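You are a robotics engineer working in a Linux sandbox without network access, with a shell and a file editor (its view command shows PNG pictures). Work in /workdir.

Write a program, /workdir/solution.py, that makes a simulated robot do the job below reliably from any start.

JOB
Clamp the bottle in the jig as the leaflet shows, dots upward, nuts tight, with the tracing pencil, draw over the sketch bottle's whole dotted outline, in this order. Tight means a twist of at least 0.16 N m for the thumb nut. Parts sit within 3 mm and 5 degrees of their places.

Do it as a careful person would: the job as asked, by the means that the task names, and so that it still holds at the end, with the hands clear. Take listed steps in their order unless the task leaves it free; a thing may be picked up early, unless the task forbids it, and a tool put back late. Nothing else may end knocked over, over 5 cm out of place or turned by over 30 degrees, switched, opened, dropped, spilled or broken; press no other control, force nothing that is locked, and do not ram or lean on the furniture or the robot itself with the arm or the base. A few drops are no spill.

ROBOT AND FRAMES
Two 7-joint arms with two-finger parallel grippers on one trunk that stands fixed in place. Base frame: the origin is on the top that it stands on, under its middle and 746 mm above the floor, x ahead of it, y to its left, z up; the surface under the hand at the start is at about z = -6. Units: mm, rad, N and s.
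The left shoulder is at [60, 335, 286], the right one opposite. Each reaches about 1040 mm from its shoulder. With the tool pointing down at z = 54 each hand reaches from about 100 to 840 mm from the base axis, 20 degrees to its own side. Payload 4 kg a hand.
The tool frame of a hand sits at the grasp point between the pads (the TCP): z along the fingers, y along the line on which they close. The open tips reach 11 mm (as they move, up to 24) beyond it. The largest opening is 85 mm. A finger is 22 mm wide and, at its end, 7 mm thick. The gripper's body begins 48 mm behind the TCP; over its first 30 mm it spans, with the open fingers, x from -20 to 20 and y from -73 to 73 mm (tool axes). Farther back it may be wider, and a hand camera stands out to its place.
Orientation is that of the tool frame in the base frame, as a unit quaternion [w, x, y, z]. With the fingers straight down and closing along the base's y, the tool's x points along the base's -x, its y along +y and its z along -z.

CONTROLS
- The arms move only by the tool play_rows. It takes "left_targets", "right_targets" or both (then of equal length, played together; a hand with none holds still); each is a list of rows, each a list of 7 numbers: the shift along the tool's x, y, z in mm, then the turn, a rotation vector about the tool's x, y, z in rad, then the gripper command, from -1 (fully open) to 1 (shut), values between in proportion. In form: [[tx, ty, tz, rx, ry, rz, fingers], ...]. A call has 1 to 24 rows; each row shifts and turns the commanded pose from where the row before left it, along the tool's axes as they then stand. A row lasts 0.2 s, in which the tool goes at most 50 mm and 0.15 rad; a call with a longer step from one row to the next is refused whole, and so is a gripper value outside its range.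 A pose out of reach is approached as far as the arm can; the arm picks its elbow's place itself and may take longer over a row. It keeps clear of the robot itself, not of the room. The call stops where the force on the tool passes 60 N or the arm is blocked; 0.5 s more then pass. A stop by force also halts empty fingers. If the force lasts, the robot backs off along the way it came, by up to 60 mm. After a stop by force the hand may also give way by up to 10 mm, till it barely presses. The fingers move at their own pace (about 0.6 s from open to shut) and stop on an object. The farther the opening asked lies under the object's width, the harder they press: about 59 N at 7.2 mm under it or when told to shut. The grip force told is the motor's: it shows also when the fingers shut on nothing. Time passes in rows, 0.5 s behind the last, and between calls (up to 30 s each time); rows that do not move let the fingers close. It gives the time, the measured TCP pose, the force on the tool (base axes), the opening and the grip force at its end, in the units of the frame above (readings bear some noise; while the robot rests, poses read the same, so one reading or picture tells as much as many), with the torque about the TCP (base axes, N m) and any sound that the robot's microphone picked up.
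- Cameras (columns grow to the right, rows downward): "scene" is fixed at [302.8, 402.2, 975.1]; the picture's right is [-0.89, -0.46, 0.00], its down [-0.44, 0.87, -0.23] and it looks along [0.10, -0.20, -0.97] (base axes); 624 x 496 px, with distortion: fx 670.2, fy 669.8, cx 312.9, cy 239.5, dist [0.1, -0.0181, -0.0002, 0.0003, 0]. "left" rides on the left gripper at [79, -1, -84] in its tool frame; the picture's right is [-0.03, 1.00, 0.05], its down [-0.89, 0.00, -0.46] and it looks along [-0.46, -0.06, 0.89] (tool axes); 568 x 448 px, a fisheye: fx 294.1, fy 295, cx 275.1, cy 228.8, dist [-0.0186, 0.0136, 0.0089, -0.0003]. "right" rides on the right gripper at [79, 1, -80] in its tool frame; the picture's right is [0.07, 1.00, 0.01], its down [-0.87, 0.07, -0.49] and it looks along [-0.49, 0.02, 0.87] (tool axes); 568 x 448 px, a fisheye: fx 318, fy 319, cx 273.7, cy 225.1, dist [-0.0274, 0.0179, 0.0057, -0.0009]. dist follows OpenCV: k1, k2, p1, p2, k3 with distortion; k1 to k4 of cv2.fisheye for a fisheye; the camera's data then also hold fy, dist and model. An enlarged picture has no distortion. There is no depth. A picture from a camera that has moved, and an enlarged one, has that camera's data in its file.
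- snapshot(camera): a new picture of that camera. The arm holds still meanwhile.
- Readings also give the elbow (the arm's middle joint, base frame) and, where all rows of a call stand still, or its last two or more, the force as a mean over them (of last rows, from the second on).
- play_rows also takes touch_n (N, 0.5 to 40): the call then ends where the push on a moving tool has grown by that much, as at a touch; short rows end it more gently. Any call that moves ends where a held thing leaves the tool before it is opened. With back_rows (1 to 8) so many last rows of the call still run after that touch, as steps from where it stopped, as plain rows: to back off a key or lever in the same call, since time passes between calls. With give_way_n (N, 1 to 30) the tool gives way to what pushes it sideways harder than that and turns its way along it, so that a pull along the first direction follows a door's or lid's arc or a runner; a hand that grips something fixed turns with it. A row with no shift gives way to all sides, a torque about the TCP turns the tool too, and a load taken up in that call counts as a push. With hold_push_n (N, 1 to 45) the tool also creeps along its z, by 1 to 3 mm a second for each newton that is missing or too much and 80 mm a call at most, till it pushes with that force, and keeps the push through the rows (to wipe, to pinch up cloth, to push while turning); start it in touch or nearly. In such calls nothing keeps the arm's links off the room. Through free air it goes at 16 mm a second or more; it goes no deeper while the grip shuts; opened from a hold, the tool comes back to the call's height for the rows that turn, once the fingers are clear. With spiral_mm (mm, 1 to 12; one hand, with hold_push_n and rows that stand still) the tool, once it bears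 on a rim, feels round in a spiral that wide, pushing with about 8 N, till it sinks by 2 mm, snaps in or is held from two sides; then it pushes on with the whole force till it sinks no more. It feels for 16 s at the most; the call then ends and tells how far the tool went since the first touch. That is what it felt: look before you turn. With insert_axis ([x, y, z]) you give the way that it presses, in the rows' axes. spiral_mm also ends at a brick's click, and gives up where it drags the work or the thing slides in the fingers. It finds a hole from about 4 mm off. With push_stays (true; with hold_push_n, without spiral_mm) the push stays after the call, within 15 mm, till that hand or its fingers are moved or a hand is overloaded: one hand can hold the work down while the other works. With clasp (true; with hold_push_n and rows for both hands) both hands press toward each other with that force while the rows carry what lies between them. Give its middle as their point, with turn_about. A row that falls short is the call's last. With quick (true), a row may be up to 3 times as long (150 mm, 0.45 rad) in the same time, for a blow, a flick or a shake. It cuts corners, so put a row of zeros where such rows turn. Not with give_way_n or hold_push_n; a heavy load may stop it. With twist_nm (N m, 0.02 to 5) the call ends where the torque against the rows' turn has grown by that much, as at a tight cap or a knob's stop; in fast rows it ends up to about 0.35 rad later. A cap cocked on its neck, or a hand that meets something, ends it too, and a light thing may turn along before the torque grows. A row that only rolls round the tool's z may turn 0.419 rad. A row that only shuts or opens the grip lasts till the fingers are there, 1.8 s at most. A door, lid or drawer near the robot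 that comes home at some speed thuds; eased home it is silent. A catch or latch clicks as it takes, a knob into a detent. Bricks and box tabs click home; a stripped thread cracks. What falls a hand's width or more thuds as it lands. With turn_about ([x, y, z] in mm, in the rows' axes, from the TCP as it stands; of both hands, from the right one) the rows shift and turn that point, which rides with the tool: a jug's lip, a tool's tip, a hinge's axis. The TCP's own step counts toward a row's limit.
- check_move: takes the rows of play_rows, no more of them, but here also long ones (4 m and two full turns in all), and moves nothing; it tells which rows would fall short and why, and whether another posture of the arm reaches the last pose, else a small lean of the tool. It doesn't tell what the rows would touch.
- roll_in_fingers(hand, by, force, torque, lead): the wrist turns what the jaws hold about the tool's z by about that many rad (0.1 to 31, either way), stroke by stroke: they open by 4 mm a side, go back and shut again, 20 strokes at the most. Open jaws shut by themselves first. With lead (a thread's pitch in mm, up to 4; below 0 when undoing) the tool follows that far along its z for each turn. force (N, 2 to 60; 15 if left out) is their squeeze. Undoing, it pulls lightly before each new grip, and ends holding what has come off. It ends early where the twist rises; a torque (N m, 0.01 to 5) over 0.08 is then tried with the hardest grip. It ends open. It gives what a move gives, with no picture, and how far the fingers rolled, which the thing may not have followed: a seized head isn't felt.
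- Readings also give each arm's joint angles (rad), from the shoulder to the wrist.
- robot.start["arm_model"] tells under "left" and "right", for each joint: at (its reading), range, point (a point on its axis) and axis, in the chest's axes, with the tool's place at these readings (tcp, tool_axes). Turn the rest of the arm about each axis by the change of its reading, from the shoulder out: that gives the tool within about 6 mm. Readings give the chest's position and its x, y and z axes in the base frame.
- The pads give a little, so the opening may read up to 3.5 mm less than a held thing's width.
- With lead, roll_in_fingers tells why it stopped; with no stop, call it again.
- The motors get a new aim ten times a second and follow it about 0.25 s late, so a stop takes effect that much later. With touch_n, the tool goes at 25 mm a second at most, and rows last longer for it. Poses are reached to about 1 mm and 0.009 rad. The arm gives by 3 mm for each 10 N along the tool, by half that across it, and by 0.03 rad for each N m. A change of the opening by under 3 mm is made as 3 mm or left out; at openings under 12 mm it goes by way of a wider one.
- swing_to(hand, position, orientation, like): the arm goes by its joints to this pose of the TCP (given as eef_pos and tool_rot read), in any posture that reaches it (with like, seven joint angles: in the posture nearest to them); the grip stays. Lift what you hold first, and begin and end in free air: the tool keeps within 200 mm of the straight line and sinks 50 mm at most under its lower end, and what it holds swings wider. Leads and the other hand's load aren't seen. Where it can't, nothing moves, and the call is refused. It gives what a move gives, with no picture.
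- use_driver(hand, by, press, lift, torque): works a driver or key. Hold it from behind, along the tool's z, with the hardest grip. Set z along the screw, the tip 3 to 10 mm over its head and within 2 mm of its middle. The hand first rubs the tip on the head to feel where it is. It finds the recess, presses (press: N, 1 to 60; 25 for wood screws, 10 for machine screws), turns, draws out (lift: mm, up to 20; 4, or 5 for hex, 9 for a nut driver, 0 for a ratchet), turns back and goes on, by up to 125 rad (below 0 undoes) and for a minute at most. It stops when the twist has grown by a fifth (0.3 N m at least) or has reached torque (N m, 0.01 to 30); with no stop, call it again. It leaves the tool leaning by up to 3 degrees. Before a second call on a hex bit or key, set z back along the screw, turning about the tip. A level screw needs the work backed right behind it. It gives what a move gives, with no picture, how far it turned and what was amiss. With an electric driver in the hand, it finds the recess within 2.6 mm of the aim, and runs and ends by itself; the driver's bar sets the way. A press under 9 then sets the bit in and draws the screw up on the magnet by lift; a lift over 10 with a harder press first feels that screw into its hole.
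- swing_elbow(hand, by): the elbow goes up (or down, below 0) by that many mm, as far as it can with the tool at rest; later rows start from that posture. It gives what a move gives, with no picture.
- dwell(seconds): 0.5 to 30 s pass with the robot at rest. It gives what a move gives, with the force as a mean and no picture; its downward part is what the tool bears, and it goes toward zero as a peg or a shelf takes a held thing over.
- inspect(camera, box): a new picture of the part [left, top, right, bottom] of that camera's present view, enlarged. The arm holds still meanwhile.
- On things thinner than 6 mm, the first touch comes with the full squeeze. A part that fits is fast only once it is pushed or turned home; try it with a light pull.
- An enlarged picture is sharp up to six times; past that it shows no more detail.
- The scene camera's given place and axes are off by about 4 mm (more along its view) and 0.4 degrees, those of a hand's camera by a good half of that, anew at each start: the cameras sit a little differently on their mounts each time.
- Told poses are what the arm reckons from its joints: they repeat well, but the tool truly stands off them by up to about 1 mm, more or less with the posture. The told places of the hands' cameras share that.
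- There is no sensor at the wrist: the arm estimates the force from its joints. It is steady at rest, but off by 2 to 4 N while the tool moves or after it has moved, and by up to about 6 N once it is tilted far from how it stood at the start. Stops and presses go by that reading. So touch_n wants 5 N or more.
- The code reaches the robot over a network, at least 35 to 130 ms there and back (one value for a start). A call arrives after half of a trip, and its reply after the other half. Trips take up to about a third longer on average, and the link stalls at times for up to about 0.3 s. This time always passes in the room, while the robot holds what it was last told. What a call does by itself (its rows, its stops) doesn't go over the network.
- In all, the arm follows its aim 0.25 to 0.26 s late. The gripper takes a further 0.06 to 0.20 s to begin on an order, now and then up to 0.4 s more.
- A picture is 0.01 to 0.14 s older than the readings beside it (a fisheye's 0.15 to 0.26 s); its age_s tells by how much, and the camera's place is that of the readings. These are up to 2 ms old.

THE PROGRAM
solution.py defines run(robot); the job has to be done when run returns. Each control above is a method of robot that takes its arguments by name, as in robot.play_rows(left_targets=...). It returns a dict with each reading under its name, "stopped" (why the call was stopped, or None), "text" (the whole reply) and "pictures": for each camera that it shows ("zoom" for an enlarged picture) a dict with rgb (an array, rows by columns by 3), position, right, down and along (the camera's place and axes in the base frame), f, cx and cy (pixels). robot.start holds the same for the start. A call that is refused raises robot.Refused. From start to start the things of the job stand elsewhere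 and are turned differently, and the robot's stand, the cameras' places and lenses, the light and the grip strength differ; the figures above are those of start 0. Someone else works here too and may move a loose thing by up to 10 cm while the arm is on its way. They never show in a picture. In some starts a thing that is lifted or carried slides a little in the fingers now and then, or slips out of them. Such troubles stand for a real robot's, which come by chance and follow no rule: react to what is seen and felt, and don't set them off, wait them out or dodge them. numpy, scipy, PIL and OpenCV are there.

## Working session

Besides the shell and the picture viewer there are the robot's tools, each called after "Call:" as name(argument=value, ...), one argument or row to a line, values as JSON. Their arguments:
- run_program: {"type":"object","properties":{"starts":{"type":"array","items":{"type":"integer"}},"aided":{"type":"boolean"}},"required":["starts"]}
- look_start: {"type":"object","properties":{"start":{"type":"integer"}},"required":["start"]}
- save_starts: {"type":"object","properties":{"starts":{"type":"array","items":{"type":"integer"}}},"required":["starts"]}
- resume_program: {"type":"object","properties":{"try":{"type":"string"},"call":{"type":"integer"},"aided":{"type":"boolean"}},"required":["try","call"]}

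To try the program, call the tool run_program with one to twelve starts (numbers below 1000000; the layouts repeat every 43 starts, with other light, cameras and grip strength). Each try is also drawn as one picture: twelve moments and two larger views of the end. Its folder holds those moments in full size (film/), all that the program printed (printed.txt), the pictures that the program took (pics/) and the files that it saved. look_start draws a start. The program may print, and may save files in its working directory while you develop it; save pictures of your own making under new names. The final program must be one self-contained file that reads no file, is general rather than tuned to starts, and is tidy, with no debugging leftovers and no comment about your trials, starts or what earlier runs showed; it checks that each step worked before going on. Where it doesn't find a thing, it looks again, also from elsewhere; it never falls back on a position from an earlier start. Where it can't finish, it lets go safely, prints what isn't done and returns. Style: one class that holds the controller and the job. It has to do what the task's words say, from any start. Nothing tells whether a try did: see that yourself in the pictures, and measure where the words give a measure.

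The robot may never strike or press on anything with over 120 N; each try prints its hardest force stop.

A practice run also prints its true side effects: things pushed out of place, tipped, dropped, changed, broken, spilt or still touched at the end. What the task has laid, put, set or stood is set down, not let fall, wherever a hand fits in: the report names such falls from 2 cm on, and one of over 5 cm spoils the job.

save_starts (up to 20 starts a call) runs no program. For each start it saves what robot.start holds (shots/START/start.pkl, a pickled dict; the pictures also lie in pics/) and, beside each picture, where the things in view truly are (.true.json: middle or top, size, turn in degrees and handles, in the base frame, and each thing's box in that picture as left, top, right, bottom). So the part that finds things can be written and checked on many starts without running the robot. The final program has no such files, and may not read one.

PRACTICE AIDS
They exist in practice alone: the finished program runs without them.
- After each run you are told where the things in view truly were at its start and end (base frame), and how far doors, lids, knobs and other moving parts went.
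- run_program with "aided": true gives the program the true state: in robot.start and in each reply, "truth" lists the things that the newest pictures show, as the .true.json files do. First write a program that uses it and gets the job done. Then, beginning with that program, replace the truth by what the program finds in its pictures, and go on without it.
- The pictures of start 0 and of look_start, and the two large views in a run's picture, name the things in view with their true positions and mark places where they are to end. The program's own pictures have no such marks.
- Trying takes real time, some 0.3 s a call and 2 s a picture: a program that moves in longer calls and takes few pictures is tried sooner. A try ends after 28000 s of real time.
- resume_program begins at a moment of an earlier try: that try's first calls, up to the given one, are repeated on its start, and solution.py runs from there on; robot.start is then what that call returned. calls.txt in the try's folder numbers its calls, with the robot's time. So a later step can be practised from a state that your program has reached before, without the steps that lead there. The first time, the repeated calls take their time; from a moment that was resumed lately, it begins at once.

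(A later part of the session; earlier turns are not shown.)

```bash
cd /workdir; sed -n 1,60p src/b_shapes.py; sed -n 100,168p src/b_shapes.py; cat dev/offplan.py; cat /tmp/kin1.txt
```

```text
# ---------------------------------------------------------------- shapes of the kit and of the hand
# A shape has sampled edges, round surfaces whose silhouette depends on the eye, and convex solids.
# Its frame lies under its middle, with x along its length.

JIG, BELLY_CHOCK, NECK_CHOCK, BAR = "jig base", "belly chock", "neck chock", "clamp bar"
BOTTLE, REST, PENCIL, PENCIL_BLOCK = "sketch bottle", "bottle rest", "tracing pencil", "pencil block"
NUTS, LEAFLET = ("first thumb nut", "second thumb nut"), "leaflet"
NUT_SIDES = dict(zip(NUTS, (1, -1)))
KIT = (JIG, BOTTLE, PENCIL, BAR, NECK_CHOCK, BELLY_CHOCK, *NUTS)
ROUND = (*NUTS, PENCIL, PENCIL_BLOCK)
HOLDERS = {BOTTLE: REST, PENCIL: PENCIL_BLOCK}
# The ranges of log(red / green), log(green / blue) and log(brightness / the table's brightness).
TINTS = {
    JIG: [(-0.2, 0.25), (-0.2, 0.3), (-1.4, -0.05)],
    BOTTLE: [(-0.15, 0.27), (-0.15, 0.3), (-0.05, 1.2)],
    PENCIL: [(-3.0, -0.25), (-0.5, 0.6), (-1.4, 0.5)],
    BAR: [(0.6, 2.5), (-0.7, 1.2), (-0.45, 1.0)],
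    NECK_CHOCK: [(0.15, 0.72), (0.0, 0.8), (-1.5, -0.15)],
    BELLY_CHOCK: [(0.08, 0.52), (0.17, 0.8), (-0.45, 0.8)],
    PENCIL_BLOCK: [(-0.1, 0.65), (0.1, 1.2), (-0.7, 0.8)],
    **dict.fromkeys(NUTS, [(0.0, 0.62), (0.45, 3.0), (-0.7, 0.9)]),
}

HOLE_OFFSET = 37.0
PLATE_END, PLATE_SIDE, PLATE_TOP, PEG_TOP, STUD_TOP = 115.0, 60.0, 20.0, 42.2, 100.2
PEG_X, STUD_X, STOP_X = 44.0, -65.0, 83.5
NUT_HEIGHT, BLOCK_HEIGHT, PENCIL_IN_BLOCK, BOTTLE_IN_REST = 14.0, 46.0, 12.0, 38.5
BOTTLE_IN_JIG, BAR_IN_JIG, NUT_IN_JIG, THREAD_TOP = 60.5, 60.5, 84.3, 90.5
LEAD, TIGHT, PENCIL_PIVOT = 1.0, 0.16, 58.0
TUCKED, HANDY = (170.0, 450.0), (380.0, 0.0)
# The bottle's frame lies on its axis, with x toward its bottom and z toward the dots.
BOTTLE_NECK = [(-82.7, 0), (-82.7, 14.1), (-80.7, 14.8), (-76, 14.4), (-50, 14.9)]
BOTTLE_BODY = [(-50, 14.9), (-47, 17.7), (-42.5, 19.1), (-5, 23.9), (10, 26.2), (20, 26.2), (32, 25.9), (58, 25.9),
               (68, 26.2), (74, 25.9), (78.5, 24.5), (81.5, 19), (82, 14), (82, 0)]
# Spots in the jig's frame on which a hand may press, and the farthest points that the pencil's tip goes to.
BOTTLE_SPOTS = [(75, 0, 86.3), (-28, 0, 81.5)]
PLATE_SPOTS = [(x, y, PLATE_TOP) for x in (92, -18, -96) for y in (-45, 45)]
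DRAWING_BOUNDS = [(0, 0, 85), (63, 0, 85), (42, -22, 76), (42, 22, 76), (20, 0, 115)]
PAD_LENGTH, PAD_WIDTH, PAD_THICKNESS = 37.5, 22.0, 7.0
HAND_CORNERS = [(x, side * y, z) for x, y, z in ((102, 17, -76), (20, 70, -66), (-20, 70, -66)) for side in (-1, 1)]


def hull(points):
    return np.unique(ConvexHull(np.asarray(points, float)).equations.round(5), axis=0)


def segment(a, b, spacing=1.5):
    a, b = np.asarray(a, float), np.asarray(b, float)
    count = int(np.clip(norm(b - a) / spacing, 2, 60))
    inset = min(1.5 / norm(b - a), 0.3)
    points = a + np.outer(np.linspace(inset, 1 - inset, count), b - a)
    return np.hstack([points, np.tile(unit(b - a), (count, 1))])


def circle(centre, radius, count):
    angles = np.linspace(0, 2 * np.pi, count, endpoint=False)
    out = np.outer(np.cos(angles), X) + np.outer(np.sin(angles), Y)
    return np.hstack([centre + radius * out, np.cross(Z, out)])
        return [item for piece in pieces for item in piece.get(key, [])]

    edges = np.vstack([np.zeros((0, 6)), *joined("edges")])
    return dict(edges=edges, creases=np.vstack([np.zeros((0, 4, 3)), *joined("creases")]), rounds=joined("rounds"),
                solids=joined("solids"), skin=np.vstack([edges[::3, :3], *joined("skin")]), radius=radius, vague=vague)


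def notched_block(width, height, mouth, depth, bore, notch_up):
    """A chock or the clamp bar: a block with a V notch and a hole at each end."""
    floor, level = mouth - depth, height - depth
    half = [(46, 0), (46, height), (mouth, height), (floor, level)]
    profile = half + [(-x, z) for x, z in reversed(half)]
    pieces = [[(-46, 0), (46, 0), (46, level), (-46, level)], half + [(floor, 0)],
              [(-x, z) for x, z in half + [(floor, 0)]]]
    if not notch_up:
        profile, *pieces = [[(x, height - z) for x, z in p] for p in (profile, *pieces)]
    holes = rims(*[((x, 0, z), bore / 2, 30) for x in (-HOLE_OFFSET, HOLE_OFFSET) for z in (0, height)])
    pinches = [(axis, size, (x, 0, height / 2)) for axis, size in ((Y, width), (Z, height)) for x in (-35, 35)]
    return dict(assemble(prism(profile, -width / 2, width / 2, pieces), holes), pinches=pinches)


def pin_pair(x, top, radius):
    """The pegs or the studs, as pieces."""
    profile = [(PLATE_TOP, radius), (top - 2, radius), (top, 0.68 * radius), (top, 0)]
    return [lathe(shift(x, y), profile, (top - PLATE_TOP) / 30) for y in (-HOLE_OFFSET, HOLE_OFFSET)] + [
        rims(*[((x, y, z), r, 20) for y in (-HOLE_OFFSET, HOLE_OFFSET) for z, r in profile[::2]])]


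def jig_shape():
    return assemble(block(-PLATE_END, PLATE_END, -PLATE_SIDE, PLATE_SIDE, 4, PLATE_TOP - 0.8, 4),
                    block(STOP_X, 95.5, -20, 20, PLATE_TOP, 55.7),
                    *pin_pair(PEG_X, PEG_TOP, 4), *pin_pair(STUD_X, STUD_TOP, 3), radius=130.0)


def tip_reach(opening):
    """How far the finger tips reach beyond the TCP."""
    return np.sqrt(57.15 ** 2 - (opening / 2 - 5.2) ** 2) - 32.7


def tip_corners(opening):
    side = opening / 2 + PAD_THICKNESS
    return grid((-PAD_WIDTH / 2, PAD_WIDTH / 2), (-side, side), [tip_reach(opening)])


@lru_cache(maxsize=None)
def hand_solids(opening):
    """Convex parts of the hand in the tool frame: pads, fingers, links and palm, then what lies behind the lens."""
    tip, pad = tip_reach(opening), opening / 2

    def part(x0, x1, section):
        return hull([(x, y, z) for x in (x0, x1) for y, z in section])

    def pair(half, section):
        return [part(-half, half, [(side * y, z) for y, z in section]) for side in (-1, 1)]

    def box(y0, y1, z0, z1):
        return list(itertools.product((y0, y1), (z0, z1)))

    return (pair(PAD_WIDTH / 2, box(pad, pad + PAD_THICKNESS, tip - PAD_LENGTH, tip))
            + pair(8, box(pad + PAD_THICKNESS, pad + 14.5, tip - 42, tip - 6))
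            + pair(20, [(pad + 1, tip - 40), (pad + 8, tip - 37.5), (pad + 30, tip - 45), (pad + 34, tip - 53),
                        (70, tip - 92), (68, tip - 106), (35, -100), (6, -82)])
            + [part(-20, 20, [(-22, -48), (22, -48), (-43, -80), (43, -80)]),
               part(-38, 38, box(-43, 43, -160, -78)), part(-62, 0, box(-21, 21, -128, -86)),
               part(40, 102, box(-17, 17, -125, -76)), part(0, 82, box(-46, 46, -180, -136)),
               part(-44, 44, box(-44, 44, -350, -160))])


@lru_cache(maxsize=None)
import sys,pickle,time;sys.path.insert(0,'/workdir/dev')
from vz import *
G=lib();globals().update(G)
np.set_printoptions(precision=2,suppress=True,linewidth=200)
import lay
exec(open('/workdir/dev/exp_head.py').read().split('import lay')[1])
class Fake:
    def __init__(s,i):s.start=pickle.load(open(f'/workdir/shots/{i}/start.pkl','rb'))
def job(i):
    j=SketchingJob(Fake(i));j.reading=dict(j.reading);set_truth(j,lay.truth(i));return j
def load_job(f):
    st=pickle.load(open('/workdir/runs/'+f,'rb'));j=SketchingJob.__new__(SketchingJob);R=Fake(0);R.start=st.pop('start');st.pop('x');vars(j).update(st);j.robot=R;j.note=print;return j
def put(j,h,T):
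    j.aims[h]=T;p=posture(j.arms[h],T);j.reading[h+'_eef_pos']=T[:3,3];j.reading[h+'_tool_rot']=np.roll(Rotation.from_matrix(T[:3,:3]).as_quat(),1)
    j.reading[h+'_elbow']=p['elbow'];j.reading[h+'_joint angles']=[0]*6+[p['roll']]
if __name__=='__main__':
  for i in map(int,sys.argv[1:]) if sys.argv[1:] else range(43):
    t=time.time();j=job(i);out=[]
    for h in HANDS:
        H=j.choose_home(h);out.append('stay' if H is j.aims[h] else '%4.1f'%yaw_of(H));put(j,h,H)
    for n in(BELLY_CHOCK,NECK_CHOCK,BOTTLE,BAR,*NUTS,PENCIL):
        if n not in j.poses:out.append('   ???  ');continue
        p=j.plan(n,j.poses[n],*j.seats(n))
        if 'hand' not in p:out.append('  NONE  ');j.poses[n]=j.seats(n)[0][0]
        else:
            out.append('%s%3.0f/%.1f'%(p['hand'][0].upper() if p['gape']>10 else p['hand'][0],p['merit'],np.arccos(min(1,-p['grip'][2,2]))));j.poses[n]=p['place'];j.busy=p['hand']
        j.fitted.append(n)
    print('%2d'%i,*out,'%.0fs'%(time.time()-t))
0/1 sim 433 cpu 22 l17/9/B l20/9/B r16 worst -5 
1/1 sim 595 cpu 50 l-13/3/P r13/9/B r4 l2 worst 4 REACH(fitti the belly chock roll)*2 [tracicing the outline: e jig can't be held down]
2/1 sim 546 cpu 28 l-15/5/P r26/9/B l4 worst -2 
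3/1 sim 469 cpu 25 l23/9/B l23/9/B l9 worst 1 
4/1 sim 466 cpu 24 l27/9/B l27/9/B r12 worst (-11, 'tightening t', 'arm', 'screw>__enter__>holding_down>move') 
5/1 sim 482 cpu 25 l27/9/B l23/9/B r7 worst (-14, 'tightening t', 'arm', 'one>attempt>screw>move') 
6/1 sim 500 cpu 36 r26/9/B r20/9/B l10 worst -6 
7/1 sim 525 cpu 26 r22/9/B l17/9/B r-10 worst 2 
8/1 sim 457 cpu 53 r23/9/B r20/9/B r4 worst -2 
9/1 sim 501 cpu 25 r27/9/B r27/9/B r4 worst -7 
10/1 sim 508 cpu 65 r23/9/B l23/9/B r-3 worst -4 
11/1 sim 495 cpu 49 r12/9/B l10/9/B l-14 worst (-9, 'fitting the ', 'trunk', 'attempt>mount>bring_over>move') 
```

```bash
cd /workdir; cat src/e_arm.py; grep -n -A22 "def bottle_shape" src/b_shapes.py
```

```text
# ---------------------------------------------------------------- the arms' reach and clearance

def arm_description(start, hand):
    """Lengths, limits and senses of an arm, from the model that the robot gives."""
    model = start["arm_model"][hand]
    chest = shift(*start["chest position"])
    chest[:3, :3] = np.transpose(start["chest axes"])
    points = carried(chest, model["point"])
    tool = shift(*start[hand + "_eef_pos"])
    tool[:3, :3] = Rotation.from_quat(np.roll(start[hand + "_tool_rot"], -1)).as_matrix()
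    arm = dict(shoulder=np.append(points[0, :2], points[1, 2]), upper=norm(points[3] - points[1]),
               fore=norm(points[5] - points[3]), hand=norm(tool[:3, 3] - points[5]),
               limits=np.array(model["range"])[:, 1], roll_zero=0.0,
               roll_sense=np.sign(chest[:3, :3] @ model["axis"][6] @ tool[:3, 2]),
               mount=inverse(tool) @ told_camera_pose(start["pictures"][hand]))
    hinge = tool[:3, :3].T @ np.cross(points[5] - points[3], tool[:3, 2])
    arm["roll_zero"] = model["at"][6] + arm["roll_sense"] * np.arctan2(hinge[1], hinge[0])
    return arm


def posture(arm, tool):
    """How the arm stands, elbow up, at a tool pose: its elbow, wrist, last joint and reach to spare in mm."""
    wrist = tool[:3, 3] - arm["hand"] * tool[:3, 2]
    line = wrist - arm["shoulder"]
    upper, fore, span = arm["upper"], arm["fore"], norm(line)
    folded = np.sqrt(upper ** 2 + fore ** 2 + 2 * upper * fore * np.cos(arm["limits"][3]))
    foot = np.clip((upper ** 2 - fore ** 2 + span ** 2) / (2 * span), -upper, upper)
    upward = unit(Z - line * line[2] / span ** 2)
    elbow = arm["shoulder"] + foot * line / span + np.sqrt(upper ** 2 - foot ** 2) * upward
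    forearm = unit(wrist - elbow)
    hinge = tool[:3, :3].T @ np.cross(forearm, tool[:3, 2])
    if hinge @ tool[:3, :3].T @ np.cross(upward, line) < 0:
        hinge = -hinge
    bend = np.arccos(np.clip(forearm @ tool[:3, 2], -1, 1))
    return dict(shoulder=arm["shoulder"], elbow=elbow, wrist=wrist,
                roll=wrapped(arm["roll_zero"] - arm["roll_sense"] * np.arctan2(hinge[1], hinge[0])),
                spare=min(span - folded, upper + fore - span, 300 * (arm["limits"][5] - bend)))


def beads(a, b, radius, spacing=25.0):
    """Spheres (x, y, z, radius) in a row from a to b."""
    centres = np.linspace(a, b, int(norm(np.subtract(b, a)) / spacing) + 2)
    return np.column_stack([centres, np.full(len(centres), radius)])


def trunk_spheres(arms):
    """The robot's own stand: its foot, bracket and mast, and the shoulders on their columns."""
    foot = [beads(p, p + 60 * Z, 15) for p in circle(0 * Z, 42, 16)[:, :3]]
    columns = [beads(arm["shoulder"] * [1, 1, 0], arm["shoulder"], 52) for arm in arms]
    return np.vstack([*foot, *columns, *[(*arm["shoulder"], 78) for arm in arms],
                      beads((30, 0, 100), (-100, 0, 100), 25), beads((30, 0, 125), (-210, 0, 800), 22)])


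HAND_SPHERES = np.vstack([beads((0, -42, -55), (0, 42, -55), 34, 35), beads((0, -10, -8), (0, 10, -8), 21, 35),
                          beads((45, 0, -155), (72, 0, -102), 46, 35)])


def arm_spheres(arm, tool, elbow):
    """Spheres that hold an arm and its hand."""
    joints = np.array([arm["shoulder"], elbow, *carried(tool, [(0, 0, -arm["hand"]), (0, 0, -90)])])
    links = joints[:-1] + np.arange(0, 1, 0.1)[:, None, None] * np.diff(joints, axis=0)
    return np.block([[links.reshape(-1, 3), np.tile([[60], [56], [54]], (10, 1))],
                     [carried(tool, HAND_SPHERES[:, :3]), HAND_SPHERES[:, 3:]]])


def finger_spheres(tool, opening):
    """Spheres that hold what a hand's camera sees of its own hand."""
    spheres = np.vstack([beads((0, side * (opening / 2 + 5), tip_reach(opening) - 10), (0, side * (opening / 2 + 14), -45), 14, 8)
                         for side in (-1, 1)] + [beads((0, -58, -64), (0, 58, -64), 24, 10)])
    return np.column_stack([carried(tool, spheres[:, :3]), spheres[:, 3]])


def swept(arm, tools):
    """Spheres that hold the arm at all of the tool poses."""
    return np.vstack([arm_spheres(arm, tool, posture(arm, tool)["elbow"]) for tool in tools])


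def spheres_gap(some, others):
    return (cdist(some[:, :3], others[:, :3]) - some[:, 3:] - others[:, 3]).min()


def solid_clearance(solids, pose, spheres):
    """The least distance in mm between convex solids and spheres."""
    if not len(spheres):
        return np.inf
    faces = np.vstack(solids)
    outside = carried(inverse(pose), spheres[:, :3]) @ faces[:, :3].T + faces[:, 3]
    firsts = np.cumsum([0] + [len(solid) for solid in solids[:-1]])
    return (np.maximum.reduceat(outside, firsts, axis=1).min(1) - spheres[:, 3]).min()


def clearance(arm, tool, opening, spheres):
    """The least distance in mm from the hand and the forearm to the spheres, up to 80."""
    stand = posture(arm, tool)
    centres, radii = spheres[:, :3], spheres[:, 3]

    def from_link(a, b):
        share = ((centres - a) @ (b - a) / norm(b - a) ** 2).clip(0, 1)
        return norm(centres - a - np.outer(share, b - a)) - radii

    near = spheres[from_link(stand["wrist"], tool[:3, 3]) < 180]
    links = [from_link(stand["elbow"], end).min() for end in (stand["wrist"], 0.6 * arm["shoulder"] + 0.4 * stand["elbow"])]
    return min(80.0, min(links) - 48, solid_clearance(hand_solids(round(opening)), tool, near))


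def spin_and_lean(tool):
    """A tool's turn split into its yaw and the rotation vector that leans it from straight down."""
    axis = np.cross(-Z, tool[:3, 2])
    lean = unit(axis) * np.arctan2(norm(axis), -tool[2, 2])
    return yaw_of(turn(-lean) @ tool), lean


def sweep(arm, start, goal):
    """Poses, a row apart, that swing the wrist round the shoulder and keep the last joint in range."""
    def coordinates(tool):
        x, y, z = posture(arm, tool)["wrist"] - arm["shoulder"]
        spin, lean = spin_and_lean(tool)
        return np.array([np.arctan2(y, x), np.hypot(x, y), z, spin, *lean])

    def pose_at(c):
        wrist = arm["shoulder"] + [c[1] * np.cos(c[0]), c[1] * np.sin(c[0]), c[2]]
        return shift(*wrist) @ turn(c[4:]) @ pointing_down(0, 0, -arm["hand"], c[3])

    first = coordinates(start)
    change = coordinates(goal) - first
    needed = change[0] - arm["roll_sense"] * (posture(arm, goal)["roll"] - posture(arm, start)["roll"])
    change[3] = needed + wrapped(change[3] - needed)
    coarse = [pose_at(first + change * t) for t in np.linspace(0, 1, 9)]
    count = int(8 * (np.array([gap(a, b) for a, b in zip(coarse, coarse[1:])]) / [42, 0.135]).max()) + 1
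    return [pose_at(first + change * t) for t in np.arange(1, count + 1) / count]


def within_reach(arm, tool, spare=15.0):
    """The tool pose, drawn in toward the shoulder if it lies too far out."""
    line = posture(arm, tool)["wrist"] - arm["shoulder"]
    radius = np.sqrt(max((arm["upper"] + arm["fore"] - spare) ** 2 - line[2] ** 2, 0))
    return shift(*unit(line[:2]) * min(0, radius - norm(line[:2]))) @ tool


def at_radius(arm, tool, radius):
    """The tool pose with its wrist at that distance from the shoulder's axis."""
    line = (posture(arm, tool)["wrist"] - arm["shoulder"])[:2]
    return shift(*unit(line) * (radius - norm(line))) @ tool


def at_height(pose, z):
    return shift(z=z - pose[2, 3]) @ pose


def drawn_back(tool):
    return shift(z=20) @ tool @ shift(z=-70)


def straight(start, goal, step, turn_step=0.14):
    """Poses, one row apart, on the straight way from start to goal."""
    distance, angle = gap(start, goal)
    count = int(max(distance / step, angle / turn_step)) + 1
    change = inverse(start) @ goal
    return [start @ shift(*(change[:3, 3] * t)) @ turn(rotation_vector(change) * t) for t in np.arange(1, count + 1) / count]


def sunk(way, lowest):
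    """A way at half its pace, with the poses between its ends sunk as far as lowest and a gentle slope allow."""
    way = [way[0], *[pose for a, b in zip(way, way[1:]) for pose in straight(a, b, 25)]]
    along = np.cumsum([0] + [norm((b - a)[:2, 3]) + 100 * gap(a, b)[1] for a, b in zip(way, way[1:])])
    heights = np.array([way[0][2, 3], *map(lowest, way[1:-1]), way[-1][2, 3]])
    heights = (heights - 1.5 * (np.abs(along - along[:, None]) - 1).clip(0)).max(1)
    way = [at_height(pose, min(height, pose[2, 3])) for pose, height in zip(way, heights)]
    return [pose for a, b in zip(way, way[1:]) if not np.allclose(a, b) for pose in straight(a, b, 30)] or way[-1:]


def plain_ways(arm, start, goal, low):
    """Ways up to a height of low or more, round the shoulder and down to a goal, the shortest first."""
    def raised(pose, height):
        return within_reach(arm, at_height(pose, max(height, pose[2, 3])))

    def upright(pose):
        return shift(*posture(arm, pose)["wrist"]) @ pointing_down(0, 0, -arm["hand"], spin_and_lean(pose)[0])

    def through(stops):
        across = [pose for a, b in zip(stops, stops[1:]) for pose in sweep(arm, a, b)]
        return straight(start, stops[0], 45) + across + straight(stops[-1], goal, 40)

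    for height in (low, low + 70, low + 165):
        yield through([raised(start, height), raised(goal, height)])
    for radius, height in ((480, low), (330, low + 70), (260, low + 165), TUCKED):
        first, last = raised(start, low + 70), raised(goal, low + 70)
        yield through([first, *[at_radius(arm, raised(upright(pose), height), radius) for pose in (first, last)], last])


def winding_way(arm, start, goal, low, is_free, effort):
    """A way of free poses, found by growing random trees from both ends till they meet; or None."""
    def toward(pose, target):
        way, floor = sweep(arm, pose, target), min(start[2, 3], goal[2, 3], low) - 5
        free = list(itertools.takewhile(lambda tool: tool[2, 3] > floor and is_free(tool), way))
        return free, len(free) == len(way)

    def grow(tree, target):
        branch = min(tree, key=lambda way: np.square((way[-1] - target) * [100, 100, 250, 1]).sum())
        free, reached = toward(branch[-1], target)
        tree += [branch + free[:count] for count in range(len(free), 0, -3)]
        return branch + free, reached

    chance, trees = np.random.default_rng(0), ([[start]], [[goal]])
    for count in range(effort):
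        own, opposite = trees[::(-1) ** count]
        azimuth, spin, radius, height = chance.uniform((-2.4, -2.6, 170, low), (2.4, 2.6, 650, low + 280))
        target = shift(*arm["shoulder"][:2]) @ turn(azimuth * Z) @ pointing_down(radius, 0, height, spin)
        if count % 3:
            pose = own[chance.integers(len(own))][-1]
            target = nudged(pose, shift(*pose[:3, 3]), chance.normal((0, 0, 40, 0, 0, 0), (60, 60, 50, 0.15, 0.15, 0.4)))
        branch, _ = grow(own, target)
        rest, met = grow(opposite, branch[-1])
        if met:
            way = (branch + rest[-2::-1])[::(-1) ** count]
            for _ in range(25):
                first, last = np.sort(chance.choice(len(way), 2, replace=False))
                free, reached = toward(way[first], way[last])
                if reached and len(free) < last - first:
                    way[first + 1:last + 1] = free
            return way[1:]
    return None
```

```bash
cd /workdir; sed -n 196,313p src/b_shapes.py; cat dev/kin.py | head -90
```

```text
def pencil_block_shape():
    """The hole in the block, and the room that the block takes however it is turned."""
    room = [circle(z * Z, radius, 40)[:, :3] for z, radius in ((0, 35), (BLOCK_HEIGHT, 35), (BLOCK_HEIGHT, 20))]
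    core = hull(np.vstack(room[:2]) * [0.7, 0.7, 1])
    return assemble(rims((BLOCK_HEIGHT * Z, 4.9, 60)), dict(skin=room, solids=[core]), radius=35.0)


def rest_shape():
    """The bottle's rest, in the frame of the bottle that lies in it."""
    return assemble(block(-84, 66, -36, 36, -BOTTLE_IN_REST, -33), block(-76, -58, -36, 36, -33, -5),
                    block(36, 60, -36, 36, -33, -12))


def leaflet_shape():
    """The most room that the leaflet and its prop take; the frame lies at the middle of its foot, y pointing back."""
    slices = [segment((x, 0, 0), (x, 145, 290), 5) for x in np.linspace(-232, 232, 20)]
    slices += [segment((x, 145, 290), (x, 215, 0), 5) for x in (-232, 0, 232)]
    return assemble(dict(edges=[*slices, segment((-232, 145, 290), (232, 145, 290), 5)]))


def in_work_area(points):
    """Which points in the leaflet's frame lie before it or beside it."""
    return points[..., 1] < 130 * (np.abs(points[..., 0]) > 230)


def gripped(shape, width, tips, spins=2, offsets=(0,), rolls=(0,), leans=(0, 0.15, -0.15, 0.3, -0.3, 0.45, -0.45)):
    """A shape with the ways to take it: its width between the pads, and the height of the finger tips on it.

    A grip is a cost, which is least for a plain one, a tool pose in the shape's frame and a width.
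    """
    grips = []
    for lean, roll, along, spin in itertools.product(leans, rolls, offsets, range(spins)):
        pose = (turn(roll * X) @ flat_pose(along, 0, tips + 0.4 * PAD_WIDTH * abs(lean), 2 * np.pi * spin / spins)
                @ turn(lean * Y) @ pointing_down(0, 0, tip_reach(width), 0))
        grips.append((40 * np.hypot(lean, roll) + 0.25 * abs(along - offsets[0]), pose, width))
    return dict(shape, width=width, grips=sorted(grips, key=lambda grip: grip[0]))


def nut_shape():
    return assemble(lathe(np.eye(4), [(4, 11.8), (NUT_HEIGHT, 11.8)]), lathe(np.eye(4), [(0, 7), (4, 7)]),
                    rims((NUT_HEIGHT * Z, 11.6, 70), (4 * Z, 11.7, 50), (NUT_HEIGHT * Z, 3.8, 40), (0 * Z, 6.9, 40), (0 * Z, 3.8, 30)),
                    radius=12.0)


def pinched_round(shape, height):
    return dict(shape, pinches=[(axis, shape["width"], height * Z) for axis in circle(0 * Z, 1, 12)[:6, :3]])


SHAPES = {
    JIG: gripped(jig_shape(), 40, 32, offsets=(97,)),
    BELLY_CHOCK: gripped(notched_block(24, 30, 26.8, 21.7, 8.7, True), 24, 4, offsets=(0, -16, 16)),
    NECK_CHOCK: gripped(notched_block(22, 40, 21.5, 18, 6.8, True), 22, 13, offsets=(0, -16, 16)),
    BAR: gripped(notched_block(22, 24, 21.5, 17, 7.0, False), 22, 15, offsets=(0, -16, 16)),
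    BOTTLE: gripped(assemble(*[lathe(turn(np.pi / 2 * Y), part) for part in (BOTTLE_NECK, BOTTLE_BODY)],
                             radius=85.0, vague=0.4), 52, -15, offsets=(12, 0), rolls=(0, -0.2, 0.2, -0.4, 0.4)),
    PENCIL: pinched_round(gripped(pencil_shape(), 17, 44, spins=16, leans=(0, 0.15, -0.15, 0.3, 0.45)), PENCIL_PIVOT),
    **dict.fromkeys(NUTS, pinched_round(gripped(nut_shape(), 24, 3.5, spins=16), 9)),
    PENCIL_BLOCK: pencil_block_shape(),
    REST: rest_shape(),
    LEAFLET: leaflet_shape(),
}


def middle_of(shape):
    return (shape["skin"].min(0) + shape["skin"].max(0)) / 2


def depth_in(shape, points):
    """How deep points in a shape's frame lie in its solids."""
    return np.max([-(points @ faces[:, :3].T + faces[:, 3]).max(1) for faces in shape["solids"]], 0)


@lru_cache(maxsize=None)
def core(name):
    """Points well inside a thing."""
    skin = SHAPES[name]["skin"]
    points = np.random.default_rng(0).uniform(skin.min(0), skin.max(0), (600, 3))
    return points[depth_in(SHAPES[name], points) > 2.5][:40]


def resting(name, rotation):
    """The pose in which a thing, turned by a rotation vector, rests on the origin."""
    pose = turn(rotation) @ shift(*-middle_of(SHAPES[name]))
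    return shift(z=-carried(pose, SHAPES[name]["skin"])[:, 2].min()) @ pose


def stances(name, upset):
    """Poses of a thing over the origin, each with how many turns about the upright look alike.

    Upset 0 is how the thing is laid out, 1 how it may lie flat after a fall, and 2 how it may lean on something.
    """
    is_round = name in ROUND
    alike = 99 if is_round else 1 if name in (JIG, BOTTLE) else 2
    if upset == 0 or name in (JIG, PENCIL_BLOCK):
        return [(shift(z={BOTTLE: BOTTLE_IN_REST, PENCIL: PENCIL_IN_BLOCK}.get(name, 0)), alike)]
    if upset == 1:
        turns = [(0 * X, alike), (np.pi / 2 * Y, 1), (np.pi * X, alike), (np.pi / 2 * X, 1)]
        turns, heights = {BOTTLE: turns[:1], PENCIL: turns[1:2]}.get(name, turns[:3] if is_round else turns), (0, PLATE_TOP)
    else:
        pitches = np.arange(1, 12) * np.pi / 12 if is_round else np.arange(-3 if name == BOTTLE else 0, 5) * 0.25
        rolls = [0] if is_round or name == BOTTLE else np.arange(16) * np.pi / 8
        turns, heights = [(rotation_vector(turn(a * Y) @ turn(b * X)), 1) for a in pitches for b in rolls], (0, PLATE_TOP, 45)
    return [(shift(z=height) @ resting(name, rotation), count) for rotation, count in turns for height in heights]


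def turning_grips(name, pose):
    """Grips on a thing at any pose, leaning so far that the hand can turn it onto another face."""
    floor, grips = carried(pose, SHAPES[name]["skin"])[:, 2].min() + 2.5, []
    for (axis, width, point), side in itertools.product(SHAPES[name].get("pinches", []), (-1, 1)):
        closing, over = side * pose[:3, :3] @ axis, shift(*carried(pose, point))
        if abs(closing[2]) < (0.2 if name == PENCIL else 0.75):
            down = unit(closing * closing[2] - Z)
            over[:3, :3] = np.column_stack([np.cross(closing, down), closing, down])
            for lean in (0, 0.3, -0.3, 0.6, -0.6, 0.8, -0.8, 0.97, -0.97):
                tool = over @ turn(lean * Y) @ shift(z=9 - tip_reach(width))
                lift = max(0, floor - carried(tool, tip_corners(width))[:, 2].min())
                grips.append((8 + 10 * abs(closing[2]) + 6 * abs(abs(lean) - 0.8), inverse(pose) @ shift(z=lift) @ tool, width))
    return grips
from offplan import *
import traceback
class Kin:
    """kinematic stand-in"""
    class Refused(Exception):pass
    def __init__(s,i):s.start=pickle.load(open(f'/workdir/shots/{i}/start.pkl','rb'));s.r={k:v for k,v in s.start.items() if k!='pictures'};s.r['stopped']=None;s.t=0;s.worst=(99,None)
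    def play_rows(s,left_targets=None,right_targets=None,**kw):
        h='left' if left_targets else 'right';rows=left_targets or right_targets;j=s.j;T=j.aims[h];s.t+=.5+.2*len(rows)
        for r in rows:
            assert norm(np.array(r[:3]))<50.01 and norm(np.array(r[3:6]))<.1501
            T=T@shift(*r[:3])@turn(r[3:6]);p=posture(j.arms[h],T)
            if p['spare']<0 or abs(p['roll'])>j.arms[h]['limits'][6]:j.log.append('REACH(%s %s)'%(j.step[:5]+j.step[-16:],'far' if p['spare']<0 else 'roll'))
            c=clearance(j.arms[h],T,j.opening(h),np.vstack([j.trunk,j.other_arm(h)]))
            if c<s.worst[0]:s.worst=(round(c),j.step[:12],'trunk' if clearance(j.arms[h],T,j.opening(h),j.trunk)==c else 'arm','>'.join(f.name for f in traceback.extract_stack()[-7:-3]))
        s.r=dict(s.r);s.r[h+'_eef_pos']=T[:3,3];s.r[h+'_tool_rot']=np.roll(Rotation.from_matrix(T[:3,:3]).as_quat(),1);s.r[h+'_elbow']=p['elbow'];s.r[h+'_joint angles']=[0]*6+[p['roll']]
        o=(1-r[6])*42.5;near=[j.held[h][0]] if h in j.held else [n for n,P in j.poses.items() if 'grips' in SHAPES[n] and min(norm((P@g)[:3,3]-T[:3,3]) for _,g,_ in SHAPES[n]['grips']+turning_grips(n,P))<8]
        s.r[h+'_opening']=max([o]+[40 if n==JIG else np.ptp(carried(j.held[h][1] if h in j.held else inverse(T)@j.poses[n],SHAPES[n]['skin'])[:,1]) for n in near]);return s.r
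    def dwell(s,seconds):s.t+=seconds;return s.r
    def check_move(s,**k):return {'text':'ok'}
    def swing_elbow(s,hand,by):
        s.r=dict(s.r);s.r[hand+'_elbow']=posture(s.j.arms[hand],s.j.tool(hand))['elbow'];return s.r
class Blind(SketchingJob):
    def note(s,*a):
        if a[0] in('relay','shift'):s.log.append('%s %s %.0f'%a[:3])
        if a[0]=='TROUBLE':s.log.append(f'[{s.step[:5]+s.step[-16:]}: {a[1][-24:]}]');s.dump()
        if a[0]=='screw':s.info.append('%s%.0f/%d/%s'%(a[1][0],a[2],a[3],'B' if a[4][2]>80 else 'P'))
        if a[0]=='draw':s.info.append('%s%.0f'%(a[1][0],a[2]))
    def sight(s,*a,**k):return True
    def fit_in_hand(s,h,l=0):pass
    def survey(s):pass
    def search(s,n):s.lost.pop(n)
    def nut_height(s,h,n):return 0
    def tighten(s,h,n,a):s.move(h,s.poses[JIG]@a[-1])
    def trace_outline(s,h,*a):
        for p in DRAWING_BOUNDS[:4]:s.move(h,s.tip_to(h,np.subtract(p,[0,0,60.5])))
    def align_bottle(s,*a):
        s.poses[BOTTLE]=s.poses[JIG]@shift(z=60.5);s.look_down_on(carried(s.poses[BOTTLE],(25,0,26)));s.turn_bottle(1,.09)
    def holding_down(s,h,H):s.last=h,s.poses[JIG]@H[0];return super().holding_down(h,H)
    def dump(s):
        if sum(l[0]=='[' for l in s.log)==1:pickle.dump({k:v for k,v in vars(s).items() if k!='robot'},open(s.file,'wb'))
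    def travel(s,h,g):s.last=h,g;super().travel(h,g)
def one(a):
    i,seed=a;t=time.time();R=Kin(i);j=R.j=Blind(R);j.reading=R.r;j.log=[];j.info=[];set_truth(j,lay.truth(i));rng=np.random.default_rng(seed*100+i)
    if LEAFLET not in j.poses:j.poses[LEAFLET]=LEAF17
    if seed:
        for n in rng.permutation([JIG,JIG,BELLY_CHOCK,NECK_CHOCK,BAR,*NUTS,BOTTLE,PENCIL])[:3]:
            grp={BOTTLE:[BOTTLE,REST],PENCIL:[PENCIL,PENCIL_BLOCK]}.get(n,[n])
            if any(g not in j.poses for g in grp):continue
            for _ in range(30):
                D=shift(*unit(rng.normal(size=2))*rng.uniform(30,100));S=j.kit_spheres(grp);S=S[S[:,2]<150]
                P=np.vstack([carried(D@j.poses[g],SHAPES[g]['skin']) for g in grp])
                if (cKDTree(P[:,:2]).query(S[:,:2])[0]-S[:,3]).min()>15 and norm(j.poses[JIG][:2,3]-(D@j.poses[n])[:2,3])>110*(n!=JIG):
                    for g in grp:j.poses[g]=D@j.poses[g]
                    break
    j.file=f'/tmp/fail{i}_{seed}.pkl'
    for n in KIT:
        if n not in j.poses:j.poses[n]=flat_pose(*j.free_spots(n)[-1],j.table,0)@stances(n,0)[0][0];j.move_record(n,j.poses[n])
    if seed>=100:
        n=KIT[1+(i+seed)%6];S=[s for s,_ in stances(n,1)[::2]];F=j.free_spots(n);k=rng.integers(len(S));j.log.append(f'upset {n} {k}')
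        j.poses[n]=flat_pose(*F[rng.integers(len(F))],j.table,rng.uniform(0,7))@S[k]
    for j.step,step in j.steps():
        if j.attempt(step):j.log.append('FAIL');break
    log=[l+'*%d'%j.log.count(l)*(j.log.count(l)>1) for l in dict.fromkeys(j.log)]
    return f'{i}/{seed} sim {R.t:.0f} cpu {time.time()-t:.0f} {" ".join(j.info)} worst {R.worst if R.worst[0]<-8 else R.worst[0]} '+' '.join(log[:4]+log[4:][-1:]),bool(log) or R.worst[0]<3
LEAF17=pickle.load(open('/workdir/dev/leaf17.pkl','rb'))
if __name__=='__main__':
    from multiprocessing import Pool
    seed=int(sys.argv[1]);ids=list(map(int,sys.argv[2:]))
    with Pool(2) as p:
        for s,bad in p.imap(one,[(i,seed) for i in ids or range(43)]):
            if 1:print(s,flush=True)
```

```bash
cd /workdir; cp -r src /tmp/src_ctx9a; cat /tmp/kin1.txt | cut -c1-220; cat dev/ed.py; git status 2>/dev/null | head -3
```

```text
0/1 sim 433 cpu 22 l17/9/B l20/9/B r16 worst -5 
1/1 sim 595 cpu 50 l-13/3/P r13/9/B r4 l2 worst 4 REACH(fitti the belly chock roll)*2 [tracicing the outline: e jig can't be held down]
2/1 sim 546 cpu 28 l-15/5/P r26/9/B l4 worst -2 
3/1 sim 469 cpu 25 l23/9/B l23/9/B l9 worst 1 
4/1 sim 466 cpu 24 l27/9/B l27/9/B r12 worst (-11, 'tightening t', 'arm', 'screw>__enter__>holding_down>move') 
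5/1 sim 482 cpu 25 l27/9/B l23/9/B r7 worst (-14, 'tightening t', 'arm', 'one>attempt>screw>move') 
6/1 sim 500 cpu 36 r26/9/B r20/9/B l10 worst -6 
7/1 sim 525 cpu 26 r22/9/B l17/9/B r-10 worst 2 
8/1 sim 457 cpu 53 r23/9/B r20/9/B r4 worst -2 
9/1 sim 501 cpu 25 r27/9/B r27/9/B r4 worst -7 
10/1 sim 508 cpu 65 r23/9/B l23/9/B r-3 worst -4 
11/1 sim 495 cpu 49 r12/9/B l10/9/B l-14 worst (-9, 'fitting the ', 'trunk', 'attempt>mount>bring_over>move') 
12/1 sim 469 cpu 23 r-15/3/B r25/9/B l2 worst (-18, 'tightening t', 'arm', 'one>attempt>screw>move') 
13/1 sim 520 cpu 25 l28/9/B l27/9/B r12 worst 4 relay clamp bar 3 relay clamp bar 30
14/1 sim 478 cpu 22 r28/9/B r28/9/B r16 worst 2 
15/1 sim 517 cpu 32 r-17/5/P r-23/5/P r12 worst -5 shift jig base 127 [tightsecond thumb nut: urn the second thumb nut]
16/1 sim 482 cpu 26 l28/9/B l28/9/B l12 worst 4 
17/1 sim 496 cpu 31 l23/9/B r23/9/B r9 worst -8 relay clamp bar 16 relay clamp bar 30
18/1 sim 501 cpu 28 l28/9/B l28/9/B r-1 worst -3 
19/1 sim 483 cpu 39 r23/9/B r23/9/B r-23 worst 0 
20/1 sim 522 cpu 24 r28/9/B r28/9/B r5 worst -6 
21/1 sim 519 cpu 26 r23/9/B r23/9/B l5 worst -6 
22/1 sim 470 cpu 75 r1/9/B r28/9/B r16 worst 2 shift jig base 157 [tight first thumb nut: turn the first thumb nut]
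23/1 sim 521 cpu 24 l18/9/B l23/9/B l-1 worst 5 
24/1 sim 487 cpu 58 l28/9/B l28/9/B r7 worst (-11, 'tightening t', 'arm', 'screw>__enter__>holding_down>move') 
25/1 sim 476 cpu 76 l-14/5/B r28/9/B r-1 worst (-12, 'tightening t', 'arm', 'attempt>screw>tighten>move') 
26/1 sim 471 cpu 24 l18/9/B l23/9/B l9 worst 6 
def edit(p,*pairs):
    p='/workdir/'+p;s=open(p).read()
    for a,b in pairs:
        assert a in s,(p,a);s=s.replace(a,b,1)
    open(p,'w').write(s)
def between(p,a,b,new):
    p='/workdir/'+p;s=open(p).read();i=s.index(a);k=s.index(b,i+1) if b else len(s);open(p,'w').write(s[:i]+new+s[k:])
```

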